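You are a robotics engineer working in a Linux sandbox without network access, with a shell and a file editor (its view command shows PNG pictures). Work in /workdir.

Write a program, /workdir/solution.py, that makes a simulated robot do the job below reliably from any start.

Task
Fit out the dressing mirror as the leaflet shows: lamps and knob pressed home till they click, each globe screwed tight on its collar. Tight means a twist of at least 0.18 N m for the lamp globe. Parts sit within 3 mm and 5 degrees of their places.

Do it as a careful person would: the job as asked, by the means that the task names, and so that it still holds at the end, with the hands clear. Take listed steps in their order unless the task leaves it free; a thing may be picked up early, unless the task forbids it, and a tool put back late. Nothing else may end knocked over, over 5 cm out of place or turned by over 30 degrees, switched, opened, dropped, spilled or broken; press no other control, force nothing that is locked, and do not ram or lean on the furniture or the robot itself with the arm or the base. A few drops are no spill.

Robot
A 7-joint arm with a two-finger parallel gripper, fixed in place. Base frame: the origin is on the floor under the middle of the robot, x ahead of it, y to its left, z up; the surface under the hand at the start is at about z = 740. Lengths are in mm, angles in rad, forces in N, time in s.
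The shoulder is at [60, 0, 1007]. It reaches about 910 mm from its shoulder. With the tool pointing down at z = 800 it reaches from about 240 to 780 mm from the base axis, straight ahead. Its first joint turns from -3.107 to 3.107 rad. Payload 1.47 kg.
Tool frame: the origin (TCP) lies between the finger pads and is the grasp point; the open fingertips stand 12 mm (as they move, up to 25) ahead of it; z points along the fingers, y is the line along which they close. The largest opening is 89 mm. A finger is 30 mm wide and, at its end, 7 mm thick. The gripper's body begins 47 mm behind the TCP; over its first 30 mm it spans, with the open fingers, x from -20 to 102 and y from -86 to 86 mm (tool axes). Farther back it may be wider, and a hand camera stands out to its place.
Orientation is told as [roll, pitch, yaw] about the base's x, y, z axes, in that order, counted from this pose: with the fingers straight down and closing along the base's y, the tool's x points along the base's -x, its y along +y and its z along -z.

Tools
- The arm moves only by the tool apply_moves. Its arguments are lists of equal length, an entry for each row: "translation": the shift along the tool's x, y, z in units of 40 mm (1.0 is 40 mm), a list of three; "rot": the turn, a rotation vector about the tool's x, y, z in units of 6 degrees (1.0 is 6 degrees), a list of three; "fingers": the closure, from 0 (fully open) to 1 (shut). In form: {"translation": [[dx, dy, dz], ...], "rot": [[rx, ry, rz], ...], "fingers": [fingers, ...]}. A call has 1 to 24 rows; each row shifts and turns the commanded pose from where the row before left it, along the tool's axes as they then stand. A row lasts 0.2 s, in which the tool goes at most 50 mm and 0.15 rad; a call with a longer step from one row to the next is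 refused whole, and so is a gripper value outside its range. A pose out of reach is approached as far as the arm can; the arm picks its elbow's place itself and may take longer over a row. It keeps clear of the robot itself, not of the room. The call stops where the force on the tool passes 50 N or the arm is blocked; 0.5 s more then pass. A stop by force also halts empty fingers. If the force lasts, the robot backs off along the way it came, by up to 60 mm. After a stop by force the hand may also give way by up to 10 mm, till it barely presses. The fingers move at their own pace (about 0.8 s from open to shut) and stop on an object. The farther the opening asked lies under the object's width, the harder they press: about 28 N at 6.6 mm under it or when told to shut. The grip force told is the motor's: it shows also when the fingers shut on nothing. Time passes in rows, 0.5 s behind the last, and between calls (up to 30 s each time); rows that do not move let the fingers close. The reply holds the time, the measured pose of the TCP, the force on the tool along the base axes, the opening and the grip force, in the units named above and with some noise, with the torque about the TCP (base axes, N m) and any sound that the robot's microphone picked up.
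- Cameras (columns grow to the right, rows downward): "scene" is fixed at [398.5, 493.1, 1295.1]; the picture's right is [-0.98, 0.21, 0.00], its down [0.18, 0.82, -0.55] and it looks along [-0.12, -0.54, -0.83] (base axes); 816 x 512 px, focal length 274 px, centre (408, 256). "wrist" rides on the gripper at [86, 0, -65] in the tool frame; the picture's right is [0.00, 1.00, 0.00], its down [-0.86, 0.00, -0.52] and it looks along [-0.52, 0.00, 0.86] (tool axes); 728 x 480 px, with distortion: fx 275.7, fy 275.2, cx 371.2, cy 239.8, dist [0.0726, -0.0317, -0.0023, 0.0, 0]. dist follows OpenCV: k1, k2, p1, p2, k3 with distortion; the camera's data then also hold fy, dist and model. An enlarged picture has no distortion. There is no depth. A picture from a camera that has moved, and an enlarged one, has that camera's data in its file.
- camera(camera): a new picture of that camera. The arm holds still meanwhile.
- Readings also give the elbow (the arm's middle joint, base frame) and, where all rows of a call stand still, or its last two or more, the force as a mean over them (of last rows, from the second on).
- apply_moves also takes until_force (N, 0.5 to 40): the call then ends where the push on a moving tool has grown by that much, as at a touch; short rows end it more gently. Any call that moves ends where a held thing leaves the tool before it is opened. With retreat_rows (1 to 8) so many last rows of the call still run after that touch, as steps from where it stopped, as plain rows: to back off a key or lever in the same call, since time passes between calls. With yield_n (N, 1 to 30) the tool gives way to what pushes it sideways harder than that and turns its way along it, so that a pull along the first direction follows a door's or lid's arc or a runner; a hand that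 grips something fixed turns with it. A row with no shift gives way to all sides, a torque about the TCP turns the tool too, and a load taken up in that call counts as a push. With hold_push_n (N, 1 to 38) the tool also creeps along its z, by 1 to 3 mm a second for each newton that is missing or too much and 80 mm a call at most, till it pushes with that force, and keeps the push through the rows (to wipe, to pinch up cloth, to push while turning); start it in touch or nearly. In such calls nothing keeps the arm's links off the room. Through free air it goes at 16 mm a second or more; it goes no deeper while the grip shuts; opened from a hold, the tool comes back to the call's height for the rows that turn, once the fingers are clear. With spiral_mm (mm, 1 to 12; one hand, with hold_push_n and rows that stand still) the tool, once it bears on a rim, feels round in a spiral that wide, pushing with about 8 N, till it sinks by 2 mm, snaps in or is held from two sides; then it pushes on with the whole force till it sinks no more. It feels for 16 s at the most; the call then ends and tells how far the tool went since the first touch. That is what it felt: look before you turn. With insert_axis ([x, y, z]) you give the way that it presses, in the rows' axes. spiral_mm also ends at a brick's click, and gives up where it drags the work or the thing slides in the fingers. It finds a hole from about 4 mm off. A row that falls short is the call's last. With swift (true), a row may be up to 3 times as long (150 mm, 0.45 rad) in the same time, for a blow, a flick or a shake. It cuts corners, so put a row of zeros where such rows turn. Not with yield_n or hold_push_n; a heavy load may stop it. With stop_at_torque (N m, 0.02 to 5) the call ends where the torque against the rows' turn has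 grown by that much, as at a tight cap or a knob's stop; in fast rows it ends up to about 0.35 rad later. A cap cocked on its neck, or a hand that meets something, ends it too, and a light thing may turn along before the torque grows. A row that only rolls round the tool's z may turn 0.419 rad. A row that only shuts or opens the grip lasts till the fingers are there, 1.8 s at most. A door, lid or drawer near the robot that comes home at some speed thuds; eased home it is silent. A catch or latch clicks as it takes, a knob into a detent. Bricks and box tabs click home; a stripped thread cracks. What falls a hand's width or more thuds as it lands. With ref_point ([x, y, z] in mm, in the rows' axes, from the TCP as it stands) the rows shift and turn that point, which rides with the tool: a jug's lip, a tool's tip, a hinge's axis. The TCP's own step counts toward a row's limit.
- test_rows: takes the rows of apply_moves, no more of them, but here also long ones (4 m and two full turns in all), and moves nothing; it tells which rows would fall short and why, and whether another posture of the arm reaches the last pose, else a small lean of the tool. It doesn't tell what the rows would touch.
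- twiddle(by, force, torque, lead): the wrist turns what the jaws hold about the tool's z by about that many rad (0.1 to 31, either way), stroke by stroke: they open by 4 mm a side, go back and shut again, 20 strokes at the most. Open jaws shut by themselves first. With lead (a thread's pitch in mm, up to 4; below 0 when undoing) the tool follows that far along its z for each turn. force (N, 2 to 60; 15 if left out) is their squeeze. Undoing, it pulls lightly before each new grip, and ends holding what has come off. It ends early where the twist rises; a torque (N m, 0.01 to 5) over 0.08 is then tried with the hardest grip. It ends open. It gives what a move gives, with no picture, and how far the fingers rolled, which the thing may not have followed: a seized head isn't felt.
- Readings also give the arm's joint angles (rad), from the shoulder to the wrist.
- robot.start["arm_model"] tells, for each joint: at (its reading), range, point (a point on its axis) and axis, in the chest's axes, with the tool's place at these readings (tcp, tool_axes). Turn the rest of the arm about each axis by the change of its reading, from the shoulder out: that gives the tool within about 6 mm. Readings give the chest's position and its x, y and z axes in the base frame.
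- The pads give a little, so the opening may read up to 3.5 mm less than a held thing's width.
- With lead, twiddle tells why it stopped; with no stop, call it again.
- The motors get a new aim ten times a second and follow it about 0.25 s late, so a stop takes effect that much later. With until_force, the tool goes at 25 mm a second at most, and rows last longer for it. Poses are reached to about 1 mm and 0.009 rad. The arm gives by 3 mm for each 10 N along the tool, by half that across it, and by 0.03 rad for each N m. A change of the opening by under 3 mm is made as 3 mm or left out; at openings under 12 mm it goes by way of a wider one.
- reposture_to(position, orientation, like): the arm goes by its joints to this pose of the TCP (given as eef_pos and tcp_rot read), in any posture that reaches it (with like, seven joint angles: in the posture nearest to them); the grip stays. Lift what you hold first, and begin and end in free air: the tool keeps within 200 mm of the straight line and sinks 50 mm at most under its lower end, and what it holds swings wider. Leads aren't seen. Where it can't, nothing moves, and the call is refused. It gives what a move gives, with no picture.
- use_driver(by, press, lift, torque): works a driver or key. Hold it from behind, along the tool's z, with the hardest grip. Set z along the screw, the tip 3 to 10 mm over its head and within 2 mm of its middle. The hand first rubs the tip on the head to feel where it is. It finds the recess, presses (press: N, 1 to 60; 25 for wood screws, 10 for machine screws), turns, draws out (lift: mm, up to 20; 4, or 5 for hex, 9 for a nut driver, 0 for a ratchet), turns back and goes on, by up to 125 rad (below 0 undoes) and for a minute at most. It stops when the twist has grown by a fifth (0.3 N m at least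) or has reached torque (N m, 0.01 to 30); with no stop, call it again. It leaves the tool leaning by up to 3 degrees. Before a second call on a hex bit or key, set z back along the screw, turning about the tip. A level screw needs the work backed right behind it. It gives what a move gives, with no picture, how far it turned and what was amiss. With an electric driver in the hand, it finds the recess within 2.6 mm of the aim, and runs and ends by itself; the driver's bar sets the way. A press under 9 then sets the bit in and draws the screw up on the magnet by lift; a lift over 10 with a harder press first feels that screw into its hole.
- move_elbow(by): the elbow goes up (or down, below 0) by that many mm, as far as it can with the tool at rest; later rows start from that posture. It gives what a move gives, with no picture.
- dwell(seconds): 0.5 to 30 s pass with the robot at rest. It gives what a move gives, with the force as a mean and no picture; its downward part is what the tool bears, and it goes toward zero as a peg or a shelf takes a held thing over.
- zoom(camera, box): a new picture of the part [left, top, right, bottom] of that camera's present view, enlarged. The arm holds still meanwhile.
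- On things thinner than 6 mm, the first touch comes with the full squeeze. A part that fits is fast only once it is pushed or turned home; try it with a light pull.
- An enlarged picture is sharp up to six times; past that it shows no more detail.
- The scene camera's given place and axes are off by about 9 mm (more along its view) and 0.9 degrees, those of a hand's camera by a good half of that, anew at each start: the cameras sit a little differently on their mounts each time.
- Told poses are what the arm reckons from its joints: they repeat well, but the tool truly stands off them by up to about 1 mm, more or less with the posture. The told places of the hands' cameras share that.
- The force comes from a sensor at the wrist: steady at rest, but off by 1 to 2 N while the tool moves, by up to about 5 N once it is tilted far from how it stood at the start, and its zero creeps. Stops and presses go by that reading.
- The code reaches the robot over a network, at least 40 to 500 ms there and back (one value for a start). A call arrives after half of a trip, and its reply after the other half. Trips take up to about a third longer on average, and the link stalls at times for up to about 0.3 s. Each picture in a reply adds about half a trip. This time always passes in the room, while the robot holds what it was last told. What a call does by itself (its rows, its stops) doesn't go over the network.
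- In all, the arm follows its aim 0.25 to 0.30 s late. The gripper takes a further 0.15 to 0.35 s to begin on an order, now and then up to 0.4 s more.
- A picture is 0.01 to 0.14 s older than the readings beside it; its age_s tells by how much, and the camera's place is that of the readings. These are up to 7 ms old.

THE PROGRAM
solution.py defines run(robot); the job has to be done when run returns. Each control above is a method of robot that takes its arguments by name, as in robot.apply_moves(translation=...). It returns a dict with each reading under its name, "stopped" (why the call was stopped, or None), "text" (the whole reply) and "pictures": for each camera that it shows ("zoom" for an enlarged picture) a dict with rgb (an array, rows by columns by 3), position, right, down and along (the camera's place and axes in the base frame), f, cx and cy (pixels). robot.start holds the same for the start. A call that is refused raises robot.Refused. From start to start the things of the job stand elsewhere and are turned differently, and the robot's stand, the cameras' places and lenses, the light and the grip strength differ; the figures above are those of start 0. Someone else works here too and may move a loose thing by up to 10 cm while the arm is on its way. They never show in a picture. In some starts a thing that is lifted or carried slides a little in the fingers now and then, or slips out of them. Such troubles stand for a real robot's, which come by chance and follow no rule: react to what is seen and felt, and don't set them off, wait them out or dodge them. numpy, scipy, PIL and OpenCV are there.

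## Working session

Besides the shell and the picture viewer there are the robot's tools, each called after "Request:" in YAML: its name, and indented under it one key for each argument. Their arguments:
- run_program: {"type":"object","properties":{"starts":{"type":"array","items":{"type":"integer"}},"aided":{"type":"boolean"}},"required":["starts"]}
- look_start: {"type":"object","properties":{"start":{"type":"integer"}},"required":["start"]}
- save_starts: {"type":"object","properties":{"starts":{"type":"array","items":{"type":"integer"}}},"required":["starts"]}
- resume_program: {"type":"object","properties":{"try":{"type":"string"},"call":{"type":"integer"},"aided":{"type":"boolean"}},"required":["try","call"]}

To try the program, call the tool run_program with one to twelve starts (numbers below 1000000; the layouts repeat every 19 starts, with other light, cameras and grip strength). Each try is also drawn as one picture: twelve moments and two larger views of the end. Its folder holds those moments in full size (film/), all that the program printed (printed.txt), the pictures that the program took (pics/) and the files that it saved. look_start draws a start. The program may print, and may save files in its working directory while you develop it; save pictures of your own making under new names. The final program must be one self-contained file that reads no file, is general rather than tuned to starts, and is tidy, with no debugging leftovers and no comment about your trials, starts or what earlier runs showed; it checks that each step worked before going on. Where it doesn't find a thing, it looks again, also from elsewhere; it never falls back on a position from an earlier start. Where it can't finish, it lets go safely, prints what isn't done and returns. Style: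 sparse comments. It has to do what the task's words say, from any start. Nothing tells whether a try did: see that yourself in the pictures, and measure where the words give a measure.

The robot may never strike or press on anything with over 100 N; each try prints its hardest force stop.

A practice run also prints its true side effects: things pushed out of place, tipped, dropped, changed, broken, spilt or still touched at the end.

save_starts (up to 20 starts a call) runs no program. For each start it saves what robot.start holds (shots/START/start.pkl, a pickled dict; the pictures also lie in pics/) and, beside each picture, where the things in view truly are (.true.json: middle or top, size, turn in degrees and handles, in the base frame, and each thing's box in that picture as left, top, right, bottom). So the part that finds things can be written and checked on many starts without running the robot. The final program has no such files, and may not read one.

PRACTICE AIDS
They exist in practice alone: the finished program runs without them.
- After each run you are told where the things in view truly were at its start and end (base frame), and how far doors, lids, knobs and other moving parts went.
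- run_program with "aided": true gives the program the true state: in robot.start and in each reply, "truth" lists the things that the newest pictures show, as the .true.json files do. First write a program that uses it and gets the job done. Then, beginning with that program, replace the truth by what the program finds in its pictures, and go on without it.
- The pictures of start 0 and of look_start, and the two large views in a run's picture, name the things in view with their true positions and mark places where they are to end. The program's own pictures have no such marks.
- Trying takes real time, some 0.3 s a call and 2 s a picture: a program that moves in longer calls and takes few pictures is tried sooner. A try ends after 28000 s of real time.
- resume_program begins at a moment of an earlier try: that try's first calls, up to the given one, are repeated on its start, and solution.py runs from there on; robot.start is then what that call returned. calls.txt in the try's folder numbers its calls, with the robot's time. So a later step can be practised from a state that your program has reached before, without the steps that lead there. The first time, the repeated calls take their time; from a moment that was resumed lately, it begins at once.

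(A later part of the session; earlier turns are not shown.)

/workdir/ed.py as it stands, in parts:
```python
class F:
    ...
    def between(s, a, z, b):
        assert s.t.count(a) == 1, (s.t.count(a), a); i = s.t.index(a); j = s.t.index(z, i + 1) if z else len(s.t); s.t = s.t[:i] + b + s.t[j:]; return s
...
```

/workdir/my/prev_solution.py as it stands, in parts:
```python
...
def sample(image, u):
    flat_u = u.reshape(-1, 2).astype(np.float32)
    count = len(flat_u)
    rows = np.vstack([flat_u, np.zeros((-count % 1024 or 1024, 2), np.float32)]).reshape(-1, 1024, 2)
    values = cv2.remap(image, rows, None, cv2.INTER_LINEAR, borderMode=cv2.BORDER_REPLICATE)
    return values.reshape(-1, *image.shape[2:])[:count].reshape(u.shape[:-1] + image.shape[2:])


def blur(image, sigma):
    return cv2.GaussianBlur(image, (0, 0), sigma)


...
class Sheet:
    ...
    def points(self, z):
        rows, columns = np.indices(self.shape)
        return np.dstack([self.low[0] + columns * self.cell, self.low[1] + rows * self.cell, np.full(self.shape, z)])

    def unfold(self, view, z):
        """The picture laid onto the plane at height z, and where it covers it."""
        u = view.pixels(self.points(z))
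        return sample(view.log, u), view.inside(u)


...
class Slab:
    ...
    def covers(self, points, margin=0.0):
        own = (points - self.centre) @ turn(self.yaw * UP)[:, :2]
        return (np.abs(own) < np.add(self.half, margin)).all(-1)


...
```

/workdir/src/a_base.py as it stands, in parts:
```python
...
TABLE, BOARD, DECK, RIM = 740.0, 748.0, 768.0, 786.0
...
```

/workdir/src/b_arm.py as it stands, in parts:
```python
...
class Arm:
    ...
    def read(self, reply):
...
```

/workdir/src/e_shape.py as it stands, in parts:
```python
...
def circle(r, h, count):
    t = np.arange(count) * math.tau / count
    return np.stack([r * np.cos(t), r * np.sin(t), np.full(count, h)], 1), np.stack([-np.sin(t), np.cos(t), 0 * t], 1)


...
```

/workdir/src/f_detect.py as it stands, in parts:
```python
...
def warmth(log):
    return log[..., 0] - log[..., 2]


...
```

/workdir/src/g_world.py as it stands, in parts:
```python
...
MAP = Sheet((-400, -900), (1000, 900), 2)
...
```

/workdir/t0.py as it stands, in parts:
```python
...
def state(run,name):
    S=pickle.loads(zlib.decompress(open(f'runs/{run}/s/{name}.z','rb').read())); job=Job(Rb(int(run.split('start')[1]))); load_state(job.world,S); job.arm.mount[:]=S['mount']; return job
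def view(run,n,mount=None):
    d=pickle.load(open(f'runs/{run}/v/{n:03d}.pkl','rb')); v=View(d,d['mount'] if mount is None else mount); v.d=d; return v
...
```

```bash
cd /workdir && cat src/i_job.py
```

```text
# ---------------------------------------------------------------- the job

STEPS = (("collar", range(6)), ("warm", range(4)), ("daylight", (4, 5)), ("globe", range(6)), ("knob", (SHAFT,)))
SURVEY = ((-70, 220), (-70, 470), (170, 440), (170, 220), (200, 0), (170, -220), (170, -440), (-70, -470), (-70, -220))
BETWEEN = ((30, 300), (-130, 330), (30, 520), (30, -300), (-130, -330), (30, -520))
OUTSKIRTS = ((-150, 0), (-130, 330), (30, 680), (330, 330), (330, -330), (30, -680), (-130, -330))
SEARCHES = ((((0, 0),) + SURVEY, 0.75), (OUTSKIRTS, 0.75), (((30, 60), (-30, -60)) + SURVEY, 0))
ENGAGED = {"collar": 9.0, "warm": 4.5, "daylight": 4.5, "globe": 2.3, "knob": 4.0}
TIGHT = 0.3
FIRMEST = 46.0


class Stuck(Exception):
    """The job cannot go on."""


class Job:
    def __init__(self, robot):
        self.robot, self.arm, self.world = robot, Arm(robot), World()
        self.held = None
        self.strayed = None
        self.balks = self.doubts = 0

    # ---- moving and looking

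    def carried(self):
        """The held part in the base frame."""
        return Part(self.held.kind, self.arm.p + self.arm.R @ self.held.p, self.arm.R @ self.held.axis)

    def excess(self):
        """A function that tells how deep the hand and its load would lie in their surroundings at a pose."""
        around = skyline(self.world, 18)
        points = np.vstack([fingers(self.arm.width), BODY]
                           + ([self.held.shape.skin(self.held.p, self.held.axis, 40)] if self.held else []))
        return lambda p, R: around.depth(p + points @ R.T)

    def go(self, p, R=None, **options):
        if self.arm.move(p, R, **options) or norm(self.arm.p - p) > 4:
            raise Setback("the hand did not get where it was sent")

    def travel(self, p, R):
        """Up, across in free air, and straight down to a pose."""
        arm, excess = self.arm, self.excess()
        if norm(p - arm.p) < 70 and norm(rotvec(arm.R.T @ R)) < 0.4 and p[2] > arm.p[2] - 10 and excess(p, R) < 15:
            return self.go(p, R)
        if excess(*arm.aim) > -22 and arm.move(lifted(*arm.aim, excess)):
            raise Setback("the hand was stopped as it rose")
        above = lifted(p, R, excess)
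        arm.fly(above, R, lambda p, R: excess(p, R) < -10)
        if norm(above - p) > 0:
            self.go(p)

    def snap(self, *balls):
        """An enlarged wrist picture that takes in some (centre, radius) balls, blind where the fingers show."""
        arm, corners = self.arm, []
        for centre, size in balls:
            x = ((centre - arm.p) @ arm.R - CAMERA) @ CAMERA_AXES
            corners += [PICTURE / 2 + FOCAL * (x[:2] + way * size * norm(x) / x[2]) / x[2] for way in (-1, 1)]
        low, high = np.min(corners, 0), np.max(corners, 0)
        size = PICTURE * np.clip(((high - low) / PICTURE).max(), 1 / 5, 1 / 1.3)
        corner = np.clip((low + high - size) / 2, 0, PICTURE - size)
        reply = self.robot.zoom(camera="wrist", box=[int(c) for c in np.r_[corner, corner + size]])
        view = View(reply["pictures"]["zoom"], arm.mount)
        for finger in np.split(fingers(arm.width), 2):
            view.blind |= hull(view.blind.shape, view.pixels(arm.p + finger @ arm.R.T))
        if self.held:
            load = self.carried()
            view.blind |= hull(view.blind.shape, view.pixels(load.shape.skin(load.p, load.axis, 7)))
        debug_view(self, view, reply)  #DEBUG
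        return view

    def look(self, p, distance, size, side=0.0, lean=0.0):
        """A picture of the things round p, from as near the wished side and lean as the arm can manage."""
        excess, poses = self.excess(), []
        for turned, leant in grid(np.arange(-3, 5) * math.pi / 4, [0, 0.25, 0.5]):
            pose = viewpoint(p, distance, bearing(p) + side + turned, lean + leant)
            poses.append((strain(*pose, (0,)) + 0.7 * abs(turned) + 3 * leant + max(excess(*pose) + 20, 0), pose))
        for cost, pose in sorted(poses, key=lambda option: option[0])[:3]:
            if cost < 30:
                try:
                    self.travel(*pose)
                    return [self.snap((p, size))]
                except Setback:
                    self.check_hold()
        return []

    # ---- finding things

    def fit_frame(self, views, mount=None):
        world = self.world
        for reach in (20, 6):
            sightings = sight_sockets(views, world.frame, [world.mark(i) for i in range(SHAFT)], reach)
            if len({tuple(xy) for _, xy, _, _ in sightings}) < 4:
                return False
            world.frame, misses = adjust(world.frame, sightings, mount)
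        note("frame", world.frame.centre, world.frame.yaw / DEG, self.arm.mount, len(misses), np.percentile(misses, [50, 80, 100]))  #DEBUG
        return np.percentile(misses, 80) < 1.2

    def find_frame(self):
        """Spots the frame, first with the scene camera, and gives a wrist picture of it."""
        world = self.world
        yaws = np.arange(0, 360, 3) * DEG if world.frame is None else world.frame.yaw + np.arange(-60, 61, 3) * DEG
        frame, quality = spot_frame(View(self.robot.camera(camera="scene")["pictures"]["scene"]), yaws)
        places = [frame.centre] if quality > 0.15 else [world.frame.centre] if world.frame else []
        for place in places + [at_height(SHOULDER + 550 * flat(bearing(self.arm.p) + a), DECK) for a in (0, 0.6, -0.6, 1.2, -1.2)]:
            for view in self.look(place, 310, 170):
                frame, quality = spot_frame(view, yaws)
                if quality > 0.2:
                    world.frame = frame
                    return [view]
        raise Stuck("the mirror frame is not to be seen")

    def refind_frame(self):
        for _ in range(3):
            if self.fit_frame(self.find_frame() + self.look(self.world.frame.centre, 290, 170, lean=0.4)):
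                return
        raise Stuck("the sockets are not to be seen")

    def sweep(self, spots):
        frame = self.world.frame
        ahead = frame.yaw + round(wrap(bearing(frame.centre) - frame.yaw) / (math.pi / 2)) * math.pi / 2
        places = [Slab(frame.centre, ahead).point(xy, TABLE) for xy in spots]
        return [view for p in places for view in self.look(p, 330, 175, wrap(ahead - bearing(p)) / 2)]

    def get_bearings(self):
        """Finds the frame, calibrates the wrist camera on its sockets and surveys the table."""
        world = self.world
        for _ in range(3):
            views = self.find_frame()
            for side, lean in ((-1.5, 0), (1.5, 0), (0, 0.6)):
                views += self.look(world.frame.centre, 290, 160, side, lean)
            views += self.sweep(SURVEY)
            self.fit_frame(views, self.arm.mount)
            world.chart(views)
            socket = min((world.seat(i, RIM) for i in range(SHAFT)), key=lambda p: abs(radius(p) - 580))
            near = [view for side, lean in ((0, 0.6), (-1.5, -0.3), (0, -0.3), (1.5, -0.3))
                    for view in self.look(socket, 175, 55, side, lean)]
            if self.fit_frame(views + near, self.arm.mount):
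                self.restock(views)
                if any(len(world.stock(kind)) < len(numbers) for kind, numbers in STEPS):
                    self.restock(self.sweep(BETWEEN) + views)
                return
        raise Stuck("the camera cannot be calibrated on the sockets")

    def restock(self, views, on_frame=False):
        """Brings the list of loose parts up to date with what the pictures show."""
        world, known = self.world, []
        for part in world.parts:
            if best_views(world, views, part.p, 2 * part.shape.size):
                again = settle(world, views, part.kind, part.p, 5, [part.axis])
                if again is None or again.score < CREDIBLE:
                    note("gone", part.kind, part.p, again and again.score)  #DEBUG
                    continue
                part.p, part.axis, part.score = again.p, again.axis, again.score
            known.append(part)

        def allowed(p):
            return world.may_hold(p) and (on_frame or not world.frame.covers(p)) and any(shows(v, p, 30) for v in views)

        world.parts = find_parts(world, views, allowed, known)
        debug_stock(self, views, known)  #DEBUG

    def search(self, kind):
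        """The loose parts of a kind; looks where one strayed, and ever wider while there is none."""
        world = self.world
        if self.strayed is not None:
            place, self.strayed = at_height(self.strayed, BOARD), None
            if world.frame.covers(place, 120):
                self.refind_frame()
            self.restock(self.look(place, 300, 160) + self.look(place, 280, 150, lean=0.45), on_frame=True)
        for spots, sure in SEARCHES:
            if any(part.score > sure for part in world.stock(kind)):
                break
            self.refind_frame()
            self.restock(self.sweep(spots), on_frame=True)
        if not world.stock(kind):
            raise Stuck(f"no loose {kind} is to be found")
        return world.stock(kind)

    def effort(self, part):
        """The cost of taking a part; one that lies on the frame is in the way and goes first."""
        grasp = plan_grasp(self.world, part)
        doubt = 3 * len(part.failed) + 100 * max(0.9 - part.score, 0)
        return (grasp.cost if grasp else 60) + doubt - 20 * self.world.frame.covers(part.p)

    # ---- taking and holding

    def grasp(self, part, views=()):
        """Shuts the fingers on a part, after a last look from the hover."""
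        world, arm = self.world, self.arm
        grasp = plan_grasp(world, part)
        for _ in range(3):
            if grasp is None:
                part.failed += (DOWN,)
                raise Setback(f"there is no room to take the {part.kind}")
            arm.grip(grasp.opening + 8)
            self.travel(grasp.above(HOVER), grasp.R)
            views = [*views[:1], self.snap((part.p, 36))]
            again = settle(world, views, part.kind, part.p, 5, [part.axis])
            debug_fit(self, views[-1], again, "hover")  #DEBUG
            if again is None or likeness(views[-1:], part.kind, again.p, again.axis) < 0.4:
                part.failed += (grasp.R,)
                raise Setback(f"the {part.kind} does not show under the hand")
            part.p, part.axis = again.p, again.axis
            before, grasp = grasp, plan_grasp(world, part, grasp.R)
            if grasp and norm(rotvec(before.R.T @ grasp.R)) < 0.3:
                break
        else:
            raise Setback(f"no grasp on the {part.kind} holds up")
        note("grasp", part.kind, part.p, tilt(part.axis) / DEG, "cost", grasp.cost, "pitch", math.asin(grasp.R[2, 0]) / DEG, grasp.width, grasp.opening, (part.p - grasp.p) @ grasp.R)  #DEBUG
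        part.failed += (grasp.R,)
        self.go(grasp.above(HOVER - 10), grasp.R, opening=grasp.opening)
        if arm.move(grasp.p, step=3, until_force=5):
            note("touch", arm.p - grasp.p)  #DEBUG
            if arm.p[2] > grasp.p[2] + 2:
                raise Setback(f"the fingers met something beside the {part.kind}")
            arm.move(arm.p + 0.7 * UP)
        arm.grip(0)
        note("shut", arm.width, arm.last["wrist_force"])  #DEBUG
        if not 12 < arm.width < grasp.width + 3:
            arm.grip(grasp.opening)
            raise Setback(f"the fingers missed the {part.kind}")
        self.held = Part(part.kind, (part.p - arm.p) @ arm.R * [1, 0, 1], part.axis @ arm.R)
        return grasp

    def pick(self, part):
        world, arm = self.world, self.arm
        others = [x for x in world.parts if x is not part]
        views = self.look(part.p, 225, 80)
        self.restock(views)
        twins = [x for x in world.parts if x.kind == part.kind and x not in others]
        if not twins:
            self.strayed = part.p
            raise Setback(f"the {part.kind} is not where it was")
        part = min(twins, key=lambda x: norm(x.p - part.p))
        grasp = self.grasp(part, views)
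        if world.frame.covers(part.p) and arm.move(grasp.above(8), step=1.5, until_force=5) and arm.width > 10:
            self.let_go()
            raise Setback(f"that {part.kind} is fast on the frame")
        world.parts.remove(part)
        self.go(grasp.above(HOVER), step=15)
        if arm.width < grasp.width - 3.5:
            self.gauge(self.snap((self.carried().p, 34)))

    def check_hold(self):
        if self.held and (self.arm.width < 10 or self.arm.stopped):
            self.arm.grip(0)
        if self.held and self.arm.width < 10:
            kind, self.strayed, self.held = self.held.kind, self.carried().p, None
            raise Setback(f"the {kind} slipped from the fingers")

    def gauge(self, view):
        """Measures how the held part lies in the fingers."""
        self.check_hold()
        arm, load, view = self.arm, self.carried(), copy.copy(view)
        view.blind = np.zeros_like(view.blind)
        swung = [turn(arm.R[:, 1] * angle * DEG) @ load.axis for angle in (0, -12, 12, -25, 25)]
        for axes, reach in ((swung, 7), (fan((0, 1), (30, 8), (60, 14), (90, 18), (120, 14), (150, 8), (180, 1)), 16)):
            guesses = [(score, p, axis) for axis in axes for score, p in scan(view, load.shape, load.p, axis, reach)]
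            guesses = [(0, load.p, load.axis)] + sorted(guesses, key=lambda guess: -guess[0])[:3]
            fits = [fit([view], load.shape, p, axis, True, 0.05) for _, p, axis in guesses]
            scores = [support([view], load.shape, *pose) / USUAL_SUPPORT[load.kind] for pose in fits]
            p, axis = fits[int(np.argmax(scores + np.eye(len(fits))[0] * 0.08))]
            debug_fit(self, view, Part(load.kind, p, axis, max(scores)), "held")  #DEBUG
            note("held", (p - arm.p) @ arm.R - self.held.p, upright_pitch(self.held.axis) / DEG, upright_pitch(axis @ arm.R) / DEG, (axis @ arm.R)[1] / DEG, scores)  #DEBUG
            if max(scores) > 0.6:
                self.held.p, self.held.axis = (p - arm.p) @ arm.R, axis @ arm.R
                if load.kind == "collar" and self.held.axis[2] > 0:
                    self.held.axis = -self.held.axis
                return

    def let_go(self):
        self.arm.grip(self.arm.width + 11)
        self.held = None

    def lay_down(self):
        """Lays the held part on a free spot, so that it can be taken in a better way."""
        world, arm, before = self.world, self.arm, None
        for _ in range(4):
            pose = plan_laying(world, self.held, arm.width, arm.p, before)
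            if pose is None:
                raise Setback("there is no free spot within reach")
            p, R = pose
            if before is not None and norm(rotvec(before[1].T @ R)) < 0.3 and norm(before[0] - p) < 25:
                break
            self.travel(p + HOVER * UP, R)
            self.gauge(self.snap((self.carried().p, 34)))
            before = pose
        self.travel(p + 30 * UP, R)
        stopped = arm.move(p - 0.7 * UP, step=2.5, until_force=4)
        self.check_hold()
        note("lay", stopped, arm.p - p, self.carried(), math.asin(R[2, 0]) / DEG)  #DEBUG
        if stopped and arm.p[2] > p[2] + 4:
            self.restock(self.look(self.carried().p * [1, 1, 0] + BOARD * UP, 260, 110))
            raise Setback("the spot is not free")
        world.parts.append(self.carried())
        self.let_go()
        self.go(arm.aim[0] + HOVER * UP)

    # ---- fitting

    def sight_seat(self, view, number):
        """The middle of a seat as the picture shows it."""
        shape, z = self.world.mark(number)
        expected = self.world.seat(number, z)
        guesses = [expected] + [p for _, p in scan(view, shape, expected, UP, 7)]
        places = [fit([view], shape, p, UP, height=5)[0] for p in guesses]
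        score, p = max(((support([view], shape, p, UP), p) for p in places), key=lambda found: found[0])
        note("seat", p - expected, score)  #DEBUG
        debug_fit(self, view, (shape, p, UP), "seat")  #DEBUG
        if score < 0.33 or norm(p - expected) > 2:
            self.refind_frame()
            if norm(self.world.seat(number, z) - expected) > 1.5:
                raise Setback("the frame has moved")
        return p if score > 0.33 and norm(p - expected) < 3.5 else expected

    def peer(self, seat, R):
        """Hovers with the load over a seat, drawn back till both show in one picture."""
        arm, held = self.arm, self.held
        p = seat + (held.shape.below(UP) + (60 if held.kind == "globe" else 42)) * UP - R @ held.p
        back = -np.cross(UP, R[:, 1])

        def elevations(points):
            return np.arctan2(points[:, 0] - CAMERA[0], points[:, 2] - CAMERA[2])

        screen = elevations(np.vstack([fingers(arm.width), held.shape.skin(held.p, held.axis, 7)])).max()
        while elevations((seat + circle(15, 0, 12)[0] - p) @ R).min() < screen and len(postures(p + 5 * back, R)[0]):
            p = p + 5 * back
        self.travel(p + max(self.excess()(p, R), 0) * UP, R)
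        return self.snap((self.carried().p, held.shape.size + 7), (seat, 24))

    def insert(self, number):
        """Lowers the held part onto its seat; gives the seat's middle, or None if the part sits badly in the hand."""
        world, arm, held = self.world, self.arm, self.held
        entry = (SHAFT_TOP if number == SHAFT else RIM) + held.shape.below(UP)
        seat, R = world.seat(number, RIM), None
        for attempt in range(3):
            pose = plan_seating(world, held, arm.width, at_height(seat, SEATED[held.kind]), R)
            if pose is None:
                return None
            R, view = pose[1], self.peer(seat, pose[1])
            self.gauge(view)
            if regrasps(held.kind, held.axis, 7):
                return None
            seat = self.sight_seat(view, number)
            p, R = plan_seating(world, held, arm.width, at_height(seat, SEATED[held.kind]), R) or (None, None)
            room = 0 if p is None else entry - (p + R @ held.p)[2]
            if room < 3.5:
                return None
            self.travel(p + (room + 35) * UP, R)
            arm.sounds = ""
            if not arm.move(p + (room + 3) * UP, step=5, until_force=6):
                arm.move(p, step=1.2, until_force=7)
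            engaged = entry - min(ENGAGED[held.kind], room - 1)
            note("insert", held.kind, number, "room", room, "depth", entry - self.carried().p[2], "off", (arm.p - p)[:2], arm.last["wrist_force"], bool(arm.last["stopped"]), arm.sounds)  #DEBUG
            if engaged < self.carried().p[2] < entry + 4 and arm.width > 10:
                arm.move(p, step=0.4, wobble=1.2, until_force=10)
                note("  wobble depth", entry - self.carried().p[2], "off", (arm.p - p)[:2], bool(arm.last["stopped"]), arm.sounds)  #DEBUG
            if engaged < self.carried().p[2] < entry + 4 and arm.width > 10 and attempt:
                arm.move(arm.aim[0], hold_push_n=9, spiral_mm=3, insert_axis=(-UP @ arm.R).tolist())
                note("  spiral depth", entry - self.carried().p[2], "off", (arm.p - p)[:2], arm.last["stopped"], arm.sounds)  #DEBUG
            self.check_hold()
            if self.carried().p[2] < engaged:
                return (seat + at_height(self.carried().p, seat[2])) / 2
            self.go(arm.aim[0] + 30 * UP)
        raise Setback(f"the {held.kind} does not go onto its seat")

    def inspect(self, kind, seat, high=3.5):
        """Checks, from several sides if need be, that a part stands upright on a seat and not too high."""
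        goal = at_height(seat, SEATED[kind])
        shape, origin = RING if kind == "collar" else SHAPES[kind], goal
        if kind in LAMPS:
            shape, origin = LIT_SOCKET, at_height(seat, RIM)
        for side in (None, 1.5, -1.5):
            for view in [self.snap((goal, 36))] if side is None else self.look(goal, 190, 45, side, 0.5):
                score, rise, shift = max((support([view], shape, origin + [*shift, rise], UP) - 0.03 * norm(shift), rise, tuple(shift))
                                         for rise in np.arange(-3, 14) for shift in np.vstack([[0, 0], 0.7 * CORNERS]))
                note("inspect", kind, score / USUAL_SUPPORT[kind], rise, shift)  #DEBUG
                debug_fit(self, view, (shape, origin + [*shift, rise], UP), "insp")  #DEBUG
                if score > 0.55 * USUAL_SUPPORT[kind] and rise < high:
                    return True
        return False

    def press(self, kind, seat):
        """Presses a lamp or the knob with the shut fingertips until it clicks."""
        arm = self.arm
        p = at_height(seat, SEATED[kind] + SHAPES[kind].profile[:, 1].max() + tip(0))
        arm.grip(0)
        excess = self.excess()
        R = min((hand(bearing(p) + side) for side in np.arange(12) * 30 * DEG),
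                key=lambda R: strain(p, R) + abs(R[:, 1] @ flat(bearing(p))) + excess(p + 15 * UP, R) / 10)
        self.travel(p + 15 * UP, R)
        self.go(p + 4 * UP, step=5, until_force=10)
        zero, load, touch = arm.force, np.zeros(3), arm.aim[0]
        while "snap" not in arm.sounds and load[2] < FIRMEST and arm.p[2] > p[2] - 3 and not arm.stopped:
            # The arm yields outward under load, so the push slants inward and gives way to any side force.
            push = -UP - 0.4 * flat(bearing(p))
            if load[2] < 2:
                push, touch = -UP, arm.aim[0]
            depth = np.clip((FIRMEST + 2 - load[2]) / 3, 0.7, 3)
            arm.move(arm.aim[0] + depth * push + 0.4 * at_height(load, 0), step=1.5, until_force=25)
            load = arm.force - zero
            note("  push", arm.aim[0] - p, arm.p - p, load, arm.sounds)  #DEBUG
        note("press", "%.0f" % load[2], arm.sounds, arm.stopped)  #DEBUG
        arm.move(touch, step=2.5)
        arm.move(p + HOVER * UP)
        return "snap" in arm.sounds

    def screw(self, globe):
        """Turns a globe that rests on a socket's thread until it is tight."""
        arm, seat = self.arm, globe.p
        if not self.held:
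            self.grasp(globe)
        p = at_height(seat, self.carried().p[2] + tip(arm.width) - 8)
        self.held = None
        if norm((arm.p - seat)[:2]) > 1.5 or tilt(-arm.R[:, 2]) > 3 * DEG:
            arm.grip(arm.width + 14)
            self.go(p, hand(heading(arm.R[:, 0])), step=10)
        for _ in range(3):
            reply = arm.read(self.robot.twiddle(by=25, force=15, torque=TIGHT, lead=2))
            note("twiddle", arm.p - seat, arm.width, {k: reply.get(k) for k in ("stopped", "fingers rolled", "strokes")}, arm.sounds)  #DEBUG
            if reply["stopped"]:
                break
        arm.aim = arm.p, arm.R
        arm.grip(66)
        arm.move(arm.aim[0] + 55 * UP)
        return "torque" in str(reply["stopped"])

    def secure(self, part):
        """Makes a part that stands on its seat fast and tells whether it is."""
        arm, kind, seat = self.arm, part.kind, part.p
        if kind == "globe":
            return self.screw(part) and self.inspect(kind, seat)
        if self.held:
            self.let_go()
            arm.move(arm.aim[0] + (HOVER + 8) * UP)
        if kind == "collar":
            return self.inspect(kind, seat)
        return "snap" in arm.sounds or (self.inspect(kind, seat, 12) and self.press(kind, seat))

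    def place(self, kind, number):
        """Gets a part onto a seat, taking it anew as often as need be, and gives it as it stands there."""
        world = self.world
        for _ in range(5):
            self.check_hold()
            if not self.held:
                parts, seat = self.search(kind), world.seat(number, SEATED[kind])
                for part in parts if self.doubts < 3 else []:
                    if norm((part.p - seat)[:2]) < 3 and part.p[2] < seat[2] + 8 and tilt(part.axis) < 10 * DEG:
                        part.p, part.axis = seat, UP
                        return part
                self.pick(min(parts, key=self.effort))
                self.balks = self.doubts = 0
            self.balks += 1
            seat = None if self.balks > 2 or regrasps(kind, self.held.axis, 7) else self.insert(number)
            if seat is not None:
                world.parts.append(Part(kind, at_height(seat, SEATED[kind]), UP))
                return world.parts[-1]
            self.lay_down()
        raise Setback(f"the {kind} does not sit well in the hand")

    def install(self, kind, number):
        world = self.world
        self.arm.sounds, self.doubts = "", 0
        for _ in range(12):
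            try:
                part = self.place(kind, number)
                self.strayed, self.doubts = part.p, self.doubts + 1
                if not self.secure(part):
                    raise Setback(f"the {kind} is not home")
                self.strayed = None
                world.parts.remove(part)
                return world.fitted[number].append(kind)
            except (Setback, self.robot.Refused) as trouble:
                print(f"Trying again: {trouble}")
                note("TROUBLE", trouble)  #DEBUG
                debug_trouble(self)  #DEBUG
        raise Stuck(f"the {kind} could not be fitted")

    def withdraw(self):
        arm = self.arm
        try:
            self.check_hold()
            if self.held:
                self.lay_down()
        except (Setback, self.robot.Refused):
            if self.held:
                arm.move(at_height(arm.p, BOARD), step=4, until_force=4)
                self.let_go()
        arm.move(arm.aim[0] + max(self.excess()(*arm.aim) + 100, 0) * UP)

    def undone(self):
        return [f"{kind} on {'the shaft' if number == SHAFT else f'socket {number + 1}'}"
                for kind, numbers in STEPS for number in numbers if kind not in self.world.fitted[number]]


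def run(robot):
    job = Job(robot)
    try:
        if not debug_resume(job):  #DEBUG
            job.get_bearings()  #DEDENT
        for kind, numbers in STEPS:
            for number in numbers:
                if debug_skip(job, kind, number): continue  #DEBUG
                job.install(kind, number)
    except (Stuck, Setback, robot.Refused) as trouble:
        print(f"Stopping: {trouble}")
    finally: debug_end(job)  #DEBUG
    job.withdraw()
    print("Not done: " + ", ".join(job.undone()) if job.undone() else "The mirror is fitted out.")
```

```bash
cd /workdir && cat t0.py && cat build.py && ls runs && ls runs/038* && cat sm.sh lg.sh && nproc
```

```text
import pickle,json,glob,time,sys,os
np_mods='a_base b_arm c_view d_frame e_shape f_detect g_world h_plan i_job'.split()
exec(''.join(open(f'src/{n}.py').read() for n in np_mods if os.path.exists(f'src/{n}.py')))
np.set_printoptions(precision=2, suppress=True, linewidth=170)
def save(n, ims, cols=2, size=(728, 480)):
    ims = [cv2.resize(i['rgb'] if isinstance(i, dict) else i, size, interpolation=cv2.INTER_AREA) for i in ims]
    while len(ims) % cols: ims.append(ims[0]*0)
    cv2.imwrite(n, np.vstack([np.hstack(ims[i:i+cols]) for i in range(0, len(ims), cols)])[:, :, ::-1])
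RUNS={0:'018',2:'018',5:'019',9:'019',12:'019',13:'019',16:'019',4:'019'}
def data(s): return pickle.load(open(f'runs/{RUNS[s]}_start{s}/views.pkl','rb'))
def start(s): return pickle.load(open(f'shots/{s}/start.pkl','rb'))
def overlay(v, items, k=1, im=None):
    im = cv2.resize(v.rgb, None, fx=k, fy=k, interpolation=cv2.INTER_CUBIC) if im is None else im
    for sh,p,ax,*lab in items:
        for x,y in (v.pixels(sh.outline(p,ax,v.eye,0.7)[0])+.5)*k-.5:
            if 0<=x<im.shape[1]-1 and 0<=y<im.shape[0]-1: im[int(round(y)),int(round(x))]=(0,255,0)
        if lab:
            u=v.pixels(p)*k; cv2.putText(im,lab[0],(int(u[0])-20,int(u[1])),0,0.45,(255,0,0),1)
    return im
def crop(v, sh, p, ax, size=200, lab=''):
    k=size/(2.6*sh.size*v.scale(p)); im=overlay(v,[(sh,p,ax)],k); u=(v.pixels(p)+.5)*k
    im=cv2.getRectSubPix(im,(size,size),(float(u[0]),float(u[1]))); cv2.putText(im,lab,(2,12),0,0.45,(255,0,0),1); return im
def truth(L):
    T={}
    for v in L:
        for t in v['truth']: T[(t['name'],tuple(t['centre']))]=t
    return list(T.values())
def calib(s, verbose=False, use=None):
    L=data(s); mount=np.zeros(7); V=[View(v,mount) for v in L]
    fr,q=spot_frame(V[0]); use=use or (range(5) if s in (5,12) else range(len(V)))
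    for reach in (20,6):
        S=sight_sockets([V[i] for i in use],fr,[(SOCKET,RIM)]*6,reach); fr,m=adjust(fr,S,mount)
    if verbose: print(s,round(q,2),fr.centre,round(fr.yaw/DEG-90,1),[(t['centre'],t['yaw']) for t in L[0]['truth'] if 'frame' in t['name']],mount,len(m),np.percentile(m,[50,90,100]))
    return L,V,fr,mount

def world(s):
    L,V,fr,mount=calib(s); W=World(); W.frame=fr; W.chart(V[:4]+V[8:]); return L,V,W
import zlib
exec(open('dev/debug.py').read().replace('np.set_printoptions','#'))
def note(*a): print(*[fmt(x) for x in a])
SAVE_VIEWS=False
def debug_fit(*a): pass
class Rb:
    Refused=Exception
    def __init__(s,n): s.start=start(n%19)
def state(run,name):
    S=pickle.loads(zlib.decompress(open(f'runs/{run}/s/{name}.z','rb').read())); job=Job(Rb(int(run.split('start')[1]))); load_state(job.world,S); job.arm.mount[:]=S['mount']; return job
def view(run,n,mount=None):
    d=pickle.load(open(f'runs/{run}/v/{n:03d}.pkl','rb')); v=View(d,d['mount'] if mount is None else mount); v.d=d; return v
def relief_picture(W,name='my/o.png'):
    h=W.relief(MAP); im=cv2.applyColorMap(np.clip((h-735)*2,0,255).astype(np.uint8),cv2.COLORMAP_TURBO); im[~W.top]//=2
    im=np.ascontiguousarray(im.transpose(1,0,2)[::-1,::-1]); cv2.imwrite(name,im); return im
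import sys, base64, glob, re
opt = dict(a.split('=', 1) for a in sys.argv[1:])
s = ''.join(open(f).read() for f in sorted(glob.glob('/workdir/src/*.py')))
if opt.get('final'):
    s = ''.join(l[4:].replace('  #DEDENT', '') if '#DEDENT' in l else l for l in s.splitlines(True) if '#DEBUG' not in l)
else:
    s += open('/workdir/dev/debug.py').read()
    s += 'SAVE_VIEWS = %s\nONLY = %s\nSTATE = %r\n' % (opt.get('views', 'True'), opt.get('only', 'None'), opt.get('state') and base64.b64encode(open(opt['state'], 'rb').read()).decode())
compile(s, 'solution.py', 'exec'); open('/workdir/solution.py', 'w').write(s)
002_start1
003_start0
004_start0
005_start0
006_start0
007_start0
008_start0
009_start0
010_start0
011_start0
012_start0
013_start0
014_start0
015_start0
016_start0
017_start0
018_start0
018_start2
018_start5
018_start9
019_start12
019_start13
019_start16
019_start4
019_start5
019_start9
020_start0
020_start12
020_start5
021_start0
022_start0
023_start0
024_start0
025_start0
025_start2
026_start0
026_start5
027_start0
028_start5
029_start1
029_start3
029_start4
029_start6
030_start6
031_start1
032_start4
033_start4
034_start4
035_start10
035_start11
035_start7
035_start8
036_start7
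037_start7
038_start14
038_start15
038_start17
038_start18
runs/038_start14:
c
calls.txt
film
film.png
log.txt
pics
printed.txt
s
solution.py
v

runs/038_start15:
c
calls.txt
film
film.png
log.txt
pics
printed.txt
s
solution.py
v

runs/038_start17:
calls.txt
film
film.png
log.txt
pics
printed.txt
s
solution.py
v

runs/038_start18:
c
calls.txt
film
film.png
log.txt
pics
printed.txt
s
solution.py
v
#!/bin/bash
# compact summary of a run's log
python3 - "$@" <<'P'
import sys,re
for r in sys.argv[1:]:
    print('#####',r); out=''
    for l in open(f'/workdir/runs/{r}/log.txt'):
        w=l.split()
        if len(w)<3 or not w[1].startswith('#'): continue
        k=w[2]; rest=' '.join(w[3:])
        if k=='=====': out+=f'\n{w[0]}s {w[1]} {w[3]}{w[4]}:'
        elif k=='grasp': out+=' g(t%.0f c%.0f p%.0f)'%tuple(float(x) for x in re.search(r'\] (\S+) cost (\S+) pitch (\S+)',l).groups())
        elif k=='TROUBLE': out+=f' !!{w[1]} {rest[:60]}!!'
        elif k=='REFUSED': out+=' REF'
        elif k=='lay': out+=' lay'+('*' if w[3]=='True' else '')
        elif k=='touch': out+=' touch'+rest
        elif k=='gone': out+=' gone-'+w[3]
        elif k=='frame' and out: out+=' frame'
        elif k=='insert': m=re.search(r'room (\S+) depth (\S+)',l); out+=' ins%.0f/%.0f'%(float(m[2]),float(m[1]))+('*' if 'True' in l else '')
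        elif k=='wobble': out+=' WB%.0f'%float(w[4])
        elif k=='spiral': out+=' SP%.0f'%float(w[4])
        elif k=='press': out+=' P'+w[3]+('' if 'snap' in l else '-NOSNAP')
        elif k=='inspect': out+=' i%.2f@%d'%(float(w[4]),float(w[5]))
        elif k=='seat': out+=' s'+w[-1][1:]+(lambda d:'(%.1f)'%d if d>1.2 else '')(sum(float(x)**2 for x in re.search(r'\[(.*)\]',l)[1].split())**.5)
        elif k=='twiddle': out+=' tw'+re.search(r"rolled': ([^,]*)",l)[1][:5]
        elif k=='end': out+='\n'+l.strip()
        elif k.isupper(): out+=' '+k
    print(out)
P
#!/bin/bash
# lg.sh run from-pattern [n]
awk -v p="$2" 'index($0,p){f=1} f' runs/$1/log.txt | sed 's/the force on the tool changed by as much as was asked; the commanded pose now lies on the row.s line, as far along as the tool got/F/; s/the commanded pose is now the measured one//; s/array//' | cut -c1-${4:-190} | head -${3:-80}
2
```

```bash
cd /workdir && cat dev/debug.py && head -30 runs/038_start17/log.txt | cut -c1-200 && ls runs/038_start17/v | head -50 | tr '\n' ' '
```

```text
import pickle, time, os
np.set_printoptions(precision=1, suppress=True, linewidth=250)
DBG = dict(n=0, crops=[], job=None, t0=time.time(), truth=[], views={})
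def fmt(x):
    if isinstance(x, (float, np.floating)): return '%.2f' % x
    if isinstance(x, list): return '[' + ' '.join(fmt(y) for y in x) + ']'
    if isinstance(x, Part): return '%s%s t%.0f' % (x.kind, x.p, tilt(x.axis) / DEG)
    return str(x)
def note(*a):
    print('%4.0f #%d' % (DBG['job'].arm.last['clock'] if DBG['job'] else 0, DBG['n']), *[fmt(x) for x in a], file=open('log.txt', 'a'), flush=True)
def debug_view(job, view, reply):
    DBG['n'] += 1; DBG['job'] = job; DBG['truth'] = reply.get('truth') or []
    view.number = DBG['n']
    if SAVE_VIEWS:
        pic = reply['pictures']['zoom']; os.makedirs('v', exist_ok=True)
        pickle.dump(dict(pic, tp=job.arm.p, tR=job.arm.R, width=job.arm.width, mount=job.arm.mount.copy(), truth=DBG['truth'], held=job.held and (job.held.kind, job.held.p, job.held.axis)), open('v/%03d.pkl' % DBG['n'], 'wb'))
def truth_gap(kind, p):
    T = [t for t in DBG['truth'] if kind in t['name'] and norm(p - t['centre']) < 15]
    return [(np.round(p - t['centre'], 1), t['tilt']) for t in T[:1]]
def debug_fit(job, view, x, tag):
    if x is None: return note(tag, 'no fit')
    if isinstance(x, Part):
        if tag == 'hover': note(tag, x, x.score, likeness([view], x.kind, x.p, x.axis), *truth_gap(x.kind, x.p))
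        x = x.shape, x.p, x.axis
    sh, p, ax = x; k = 200 / (3.2 * max(sh.size, 16) * view.scale(p))
    im = cv2.resize(view.rgb, None, fx=k, fy=k, interpolation=cv2.INTER_AREA if k < 1 else cv2.INTER_CUBIC)
    for a, b in (view.pixels(sh.outline(p, ax, view.eye, 1.0)[0]) + .5) * k - .5:
        if 0 <= a < im.shape[1] - 1 and 0 <= b < im.shape[0] - 1: im[int(round(b)), int(round(a))] = (0, 255, 0)
    u = (view.pixels(p) + .5) * k
    im = cv2.getRectSubPix(im, (200, 200), (float(np.round(u[0])) - .5, float(np.round(u[1])) - .5))
    cv2.putText(im, '%d %s' % (DBG['n'], tag), (2, 12), 0, 0.45, (255, 0, 0), 1)
    os.makedirs('c', exist_ok=True); cv2.imwrite('c/%03d_%s.png' % (DBG['n'], tag), im[:, :, ::-1])
def debug_stock(job, views, known):
    new = [x for x in job.world.parts if x not in known]; lost = [x for x in known if x not in job.world.parts]
    if new or lost: note('stock +', *['%s(%d,%d,%d t%d %.2f)' % (x.kind, *x.p, tilt(x.axis) / DEG, x.score) for x in new if x.kind != 'cup' or known], '-', *lost)
def debug_trouble(job):
    note('  at', job.arm.p, job.arm.width, job.arm.last['stopped'], job.arm.last['text'][-160:].replace('\n', ' | ') if job.arm.last['stopped'] else '')
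def debug_skip(job, kind, number):
    if kind in job.world.fitted[number]: return True
    note('=====', kind, number, 'real %.0f' % (time.time() - DBG['t0']))
    w = job.world
    state = dict(clock=job.arm.last['clock'], mount=job.arm.mount, fitted=w.fitted, white=w.white, top=np.packbits(w.top), tall=w.tall.astype(np.uint16), closure=job.arm.closure,
                 slabs=[(s.centre, s.yaw, s.half) for s in [w.frame] + w.boards], parts=[(x.kind, x.p, x.axis, x.score) for x in w.parts])
    import zlib; os.makedirs('s', exist_ok=True); open('s/%s%d.z' % (kind, number), 'wb').write(zlib.compress(pickle.dumps(state)))
    if ONLY is not None and (kind, number) not in ONLY: return True
def load_state(w, state):
    w.fitted, w.white, w.tall = state['fitted'], state['white'], state['tall'].astype(np.float32)
    w.top = np.unpackbits(state['top'])[:w.top.size].reshape(w.top.shape) > 0
    w.frame, *w.boards = [Slab(*s) for s in state['slabs']]; w.parts = [Part(*x) for x in state['parts']]
def debug_resume(job):
    DBG['job'] = job
    if not STATE: return False
    import zlib, base64; state = pickle.loads(zlib.decompress(base64.b64decode(STATE)))
    load_state(job.world, state); job.arm.mount[:] = state['mount']; job.arm.closure = state['closure']
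    job.arm.read(job.arm.last); job.arm.aim = job.arm.p, job.arm.R
    return True
def debug_end(job):
    note('end', 'real %.0f' % (time.time() - DBG['t0']))
  39 #13 frame [397.1 412.  768. ] 45.79 [-1.4  6.4 -8.3 -0.4  1.8  1.6 -1. ] 28 [0.3 0.5 0.8]
  56 #17 frame [397.1 412.  768. ] 45.81 [-0.1  6.3 -8.4 -0.5  1.   1.4 -0.9] 33 [0.3 0.6 0.7]
  80 #23 ===== collar 0 real 101
  90 #25 frame [397.4 412.2 768. ] 45.79 [-0.1  6.3 -8.4 -0.5  1.   1.4 -0.9] 11 [0.4 0.7 0.8]
 116 #34 stock + collar(289,570,750 t20 0.86) -
 143 #35 TROUBLE there is no room to take the collar
 143 #35   at [265.2 505.6 892.2] 88.80 None 
 148 #36 TROUBLE there is no room to take the collar
 148 #36   at [263.8 506.  892.2] 88.80 None 
 152 #37 TROUBLE there is no room to take the collar
 152 #37   at [263.9 506.  892.3] 88.80 None 
 155 #38 TROUBLE there is no room to take the collar
 155 #38   at [263.9 506.  892.3] 88.80 None 
 159 #39 TROUBLE there is no room to take the collar
 159 #39   at [263.9 506.  892.3] 88.80 None 
 165 #41 frame [397.4 412.  768. ] 45.81 [-0.1  6.3 -8.4 -0.5  1.   1.4 -0.9] 11 [0.4 0.5 0.6]
 211 #52 frame [397.3 412.2 768. ] 45.79 [-0.1  6.3 -8.4 -0.5  1.   1.4 -0.9] 11 [0.3 0.5 0.7]
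 246 #59 frame [397.4 411.9 768. ] 45.80 [-0.1  6.3 -8.4 -0.5  1.   1.4 -0.9] 11 [0.3 0.5 0.6]
 274 #69 end real 422
001.pkl 002.pkl 003.pkl 004.pkl 005.pkl 006.pkl 007.pkl 008.pkl 009.pkl 010.pkl 011.pkl 012.pkl 013.pkl 014.pkl 015.pkl 016.pkl 017.pkl 018.pkl 019.pkl 020.pkl 021.pkl 022.pkl 023.pkl 024.pkl 025.pkl 026.pkl 027.pkl 028.pkl 029.pkl 030.pkl 031.pkl 032.pkl 033.pkl 034.pkl 035.pkl 036.pkl 037.pkl 038.pkl 039.pkl 040.pkl 041.pkl 042.pkl 043.pkl 044.pkl 045.pkl 046.pkl 047.pkl 048.pkl 049.pkl 050.pkl 
```

```bash
cd /workdir && cat > t40.py <<'E'
exec(open('t0.py').read())
R=[os.path.basename(r) for r in sorted(glob.glob('runs/0*')) if os.path.exists(r+'/s/collar0.z') and os.path.exists(r+'/v/013.pkl') and r[5:8] in ('025','026','029','035','038')]
def survey(run):
    job=state(run,'collar0'); V=[view(run,n,job.arm.mount) for n in range(1,14)]
    return job,V
if __name__=='__main__' and len(sys.argv)>1:
  ims=[]
  for run in R:
    job,V=survey(run); W=job.world
    places=MAP.points(0); ring=W.frame.covers(places,260)&~W.frame.covers(places,15)
    C=[]
    for v in V:
        im,cov=MAP.unfold(v,TABLE); im=blur(im,1); C.append(im[cov&ring])
    C=np.vstack(C); a=warmth(C); b=C@[-1,2,-1]
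    H=np.histogram2d(a,b,[np.arange(-0.6,1.2,0.01),np.arange(-0.5,0.5,0.01)])[0]
    Hs=blur(H.astype(np.float32),1.5); i=np.unravel_index(Hs.argmax(),H.shape)
    w=W.white
    print(run,'white',round(float(warmth(w)),3),round(float(w@[-1,2,-1]),3),'mode',round(-0.6+0.01*i[0]+.005,3),round(-0.5+0.01*i[1]+.005,3), 'rel',round(-0.6+0.01*i[0]+.005-warmth(w),3),round(-0.5+0.01*i[1]+.005-w@[-1,2,-1],3))
    im=cv2.applyColorMap(np.clip(np.log1p(H)*25,0,255).astype(np.uint8),cv2.COLORMAP_TURBO); im=cv2.resize(im.transpose(1,0,2),None,fx=2,fy=2,interpolation=cv2.INTER_NEAREST)
    cv2.circle(im,(int((warmth(w)+.6)*200),int((w@[-1,2,-1]+.5)*200)),4,(255,255,255),1); cv2.putText(im,run,(2,12),0,.45,(255,255,255),1); ims.append(im)
  while len(ims)%4: ims.append(ims[0]*0)
  cv2.imwrite('my/o.png',np.vstack([np.hstack(ims[i:i+4]) for i in range(0,len(ims),4)]))
E
python3 t40.py go
```

```text
025_start0 white 0.082 0.001 mode 0.025 0.045 rel -0.057 0.044
025_start2 white 0.031 0.063 mode -0.015 0.115 rel -0.046 0.052
026_start0 white 0.082 0.0 mode 0.025 0.045 rel -0.057 0.045
026_start5 white 0.047 0.002 mode -0.015 0.055 rel -0.062 0.053
029_start1 white 0.076 -0.002 mode 0.015 0.045 rel -0.061 0.047
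029_start3 white 0.077 0.017 mode 0.015 0.065 rel -0.062 0.048
029_start4 white 0.105 -0.011 mode 0.045 0.035 rel -0.06 0.046
029_start6 white 0.079 0.012 mode 0.015 0.055 rel -0.064 0.043
035_start10 white 0.067 0.032 mode 0.005 0.075 rel -0.062 0.043
035_start11 white 0.065 0.01 mode 0.015 0.055 rel -0.05 0.045
035_start7 white 0.09 0.026 mode 0.045 0.065 rel -0.045 0.039
035_start8 white 0.09 -0.004 mode 0.035 0.045 rel -0.055 0.049
038_start14 white 0.051 0.017 mode -0.005 0.065 rel -0.056 0.048
038_start15 white 0.115 -0.014 mode 0.055 0.035 rel -0.06 0.049
038_start17 white 0.089 0.051 mode 0.075 0.065 rel -0.014 0.014
038_start18 white 0.083 -0.01 mode 0.025 0.035 rel -0.058 0.045
```

View /workdir/my/o.png

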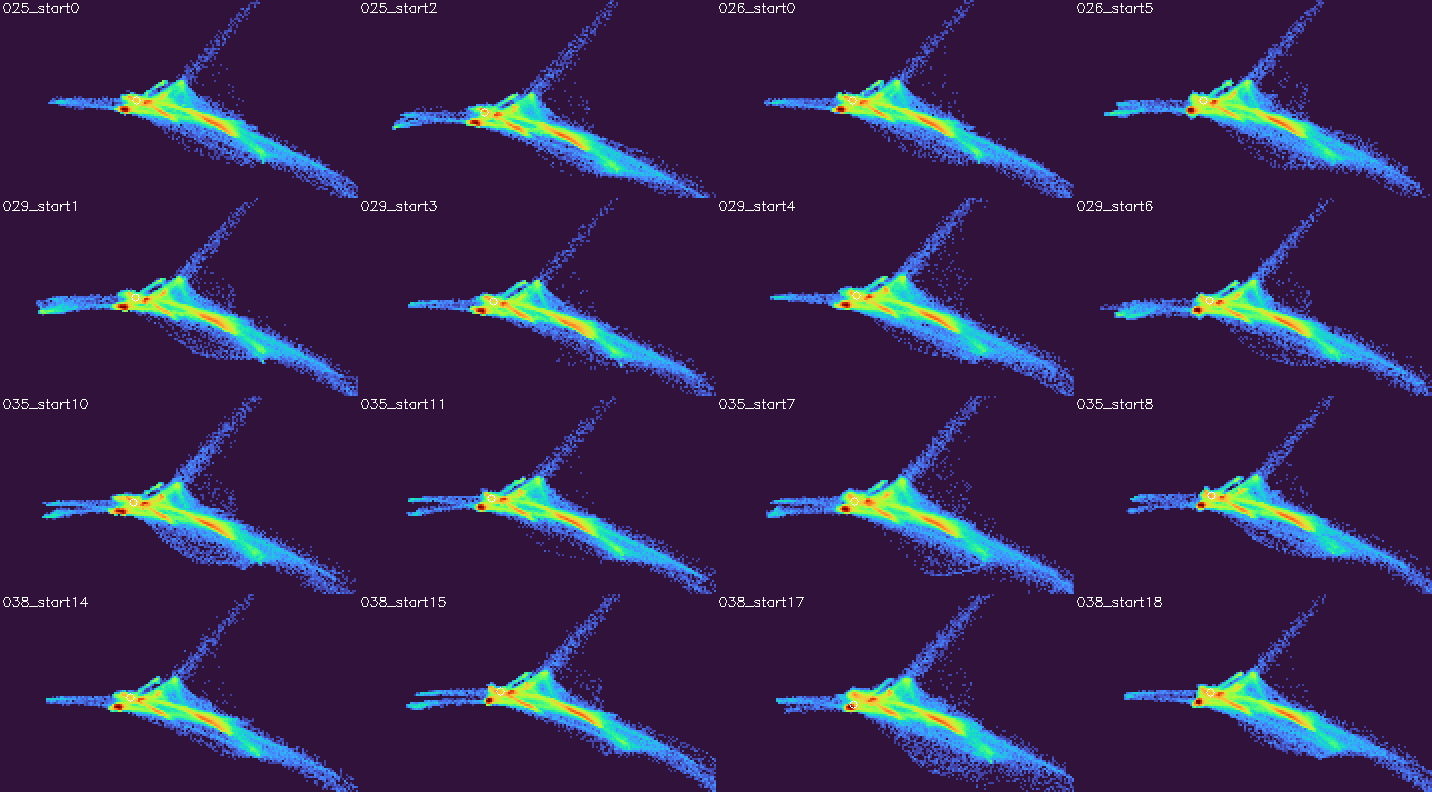

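```bash
cd /workdir && cat ed.py && python3 - <<'E'
from ed import F
F('g_world').between('''        rims = [sample(view.log''','''        bare, lit, wood, seen''','''        places = MAP.points(0)
        frame = self.frame.covers(places, 6)
        unfolded = [(blur(image, 1), covered) for image, covered in (MAP.unfold(view, TABLE) for view in views)]
        near = self.frame.covers(places, 260) & ~frame
        self.white = usual_hue(np.vstack([image[covered & near] for image, covered in unfolded])) - TABLE_HUE
''').w()
E
sed -n '/def chart/,/self.top = /p' src/g_world.py
```

```text
class F:
    def __init__(s, n): s.n = f'/workdir/src/{n}.py'; s.t = open(s.n).read()
    def r(s, a, b):
        assert s.t.count(a) == 1, (s.t.count(a), a); s.t = s.t.replace(a, b); return s
    def between(s, a, z, b):
        assert s.t.count(a) == 1, (s.t.count(a), a); i = s.t.index(a); j = s.t.index(z, i + 1) if z else len(s.t); s.t = s.t[:i] + b + s.t[j:]; return s
    def w(s): open(s.n, 'w').write(s.t)
    def chart(self, views):
        """Maps the bare table, the boards on it and whatever else stands there."""
        places = MAP.points(0)
        frame = self.frame.covers(places, 6)
        unfolded = [(blur(image, 1), covered) for image, covered in (MAP.unfold(view, TABLE) for view in views)]
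        near = self.frame.covers(places, 260) & ~frame
        self.white = usual_hue(np.vstack([image[covered & near] for image, covered in unfolded])) - TABLE_HUE
        bare, lit, wood, seen = (np.zeros(MAP.shape, np.float32) for _ in range(4))
        for view in views:
            image, covered = MAP.unfold(view, TABLE)
            image = blur(image, 1) - self.white
            grey_green = covered & (np.abs(warmth(image) + 0.11) < 0.12) & (image @ [-1, 2, -1] > 0.025)
            bare += grey_green
            lit += grey_green & (image[..., 1] > np.percentile(view.log[..., 1], 85) - 0.45)
            image, covered = MAP.unfold(view, BOARD)
            wood += covered & (warmth(image - self.white) > 0.3)
            seen += covered
        places = MAP.points(0)
        frame = self.frame.covers(places, 6)
        bare, lit = (opened(x & ~frame, 3) for x in (bare > 0, lit > 0.3 * seen))
        whole = patches(cv2.dilate((lit | frame).astype(np.uint8), disc(6)), 0)[0]
        self.top = cv2.erode(hull(MAP.shape, whole).astype(np.uint8), disc(6)) > 0
```

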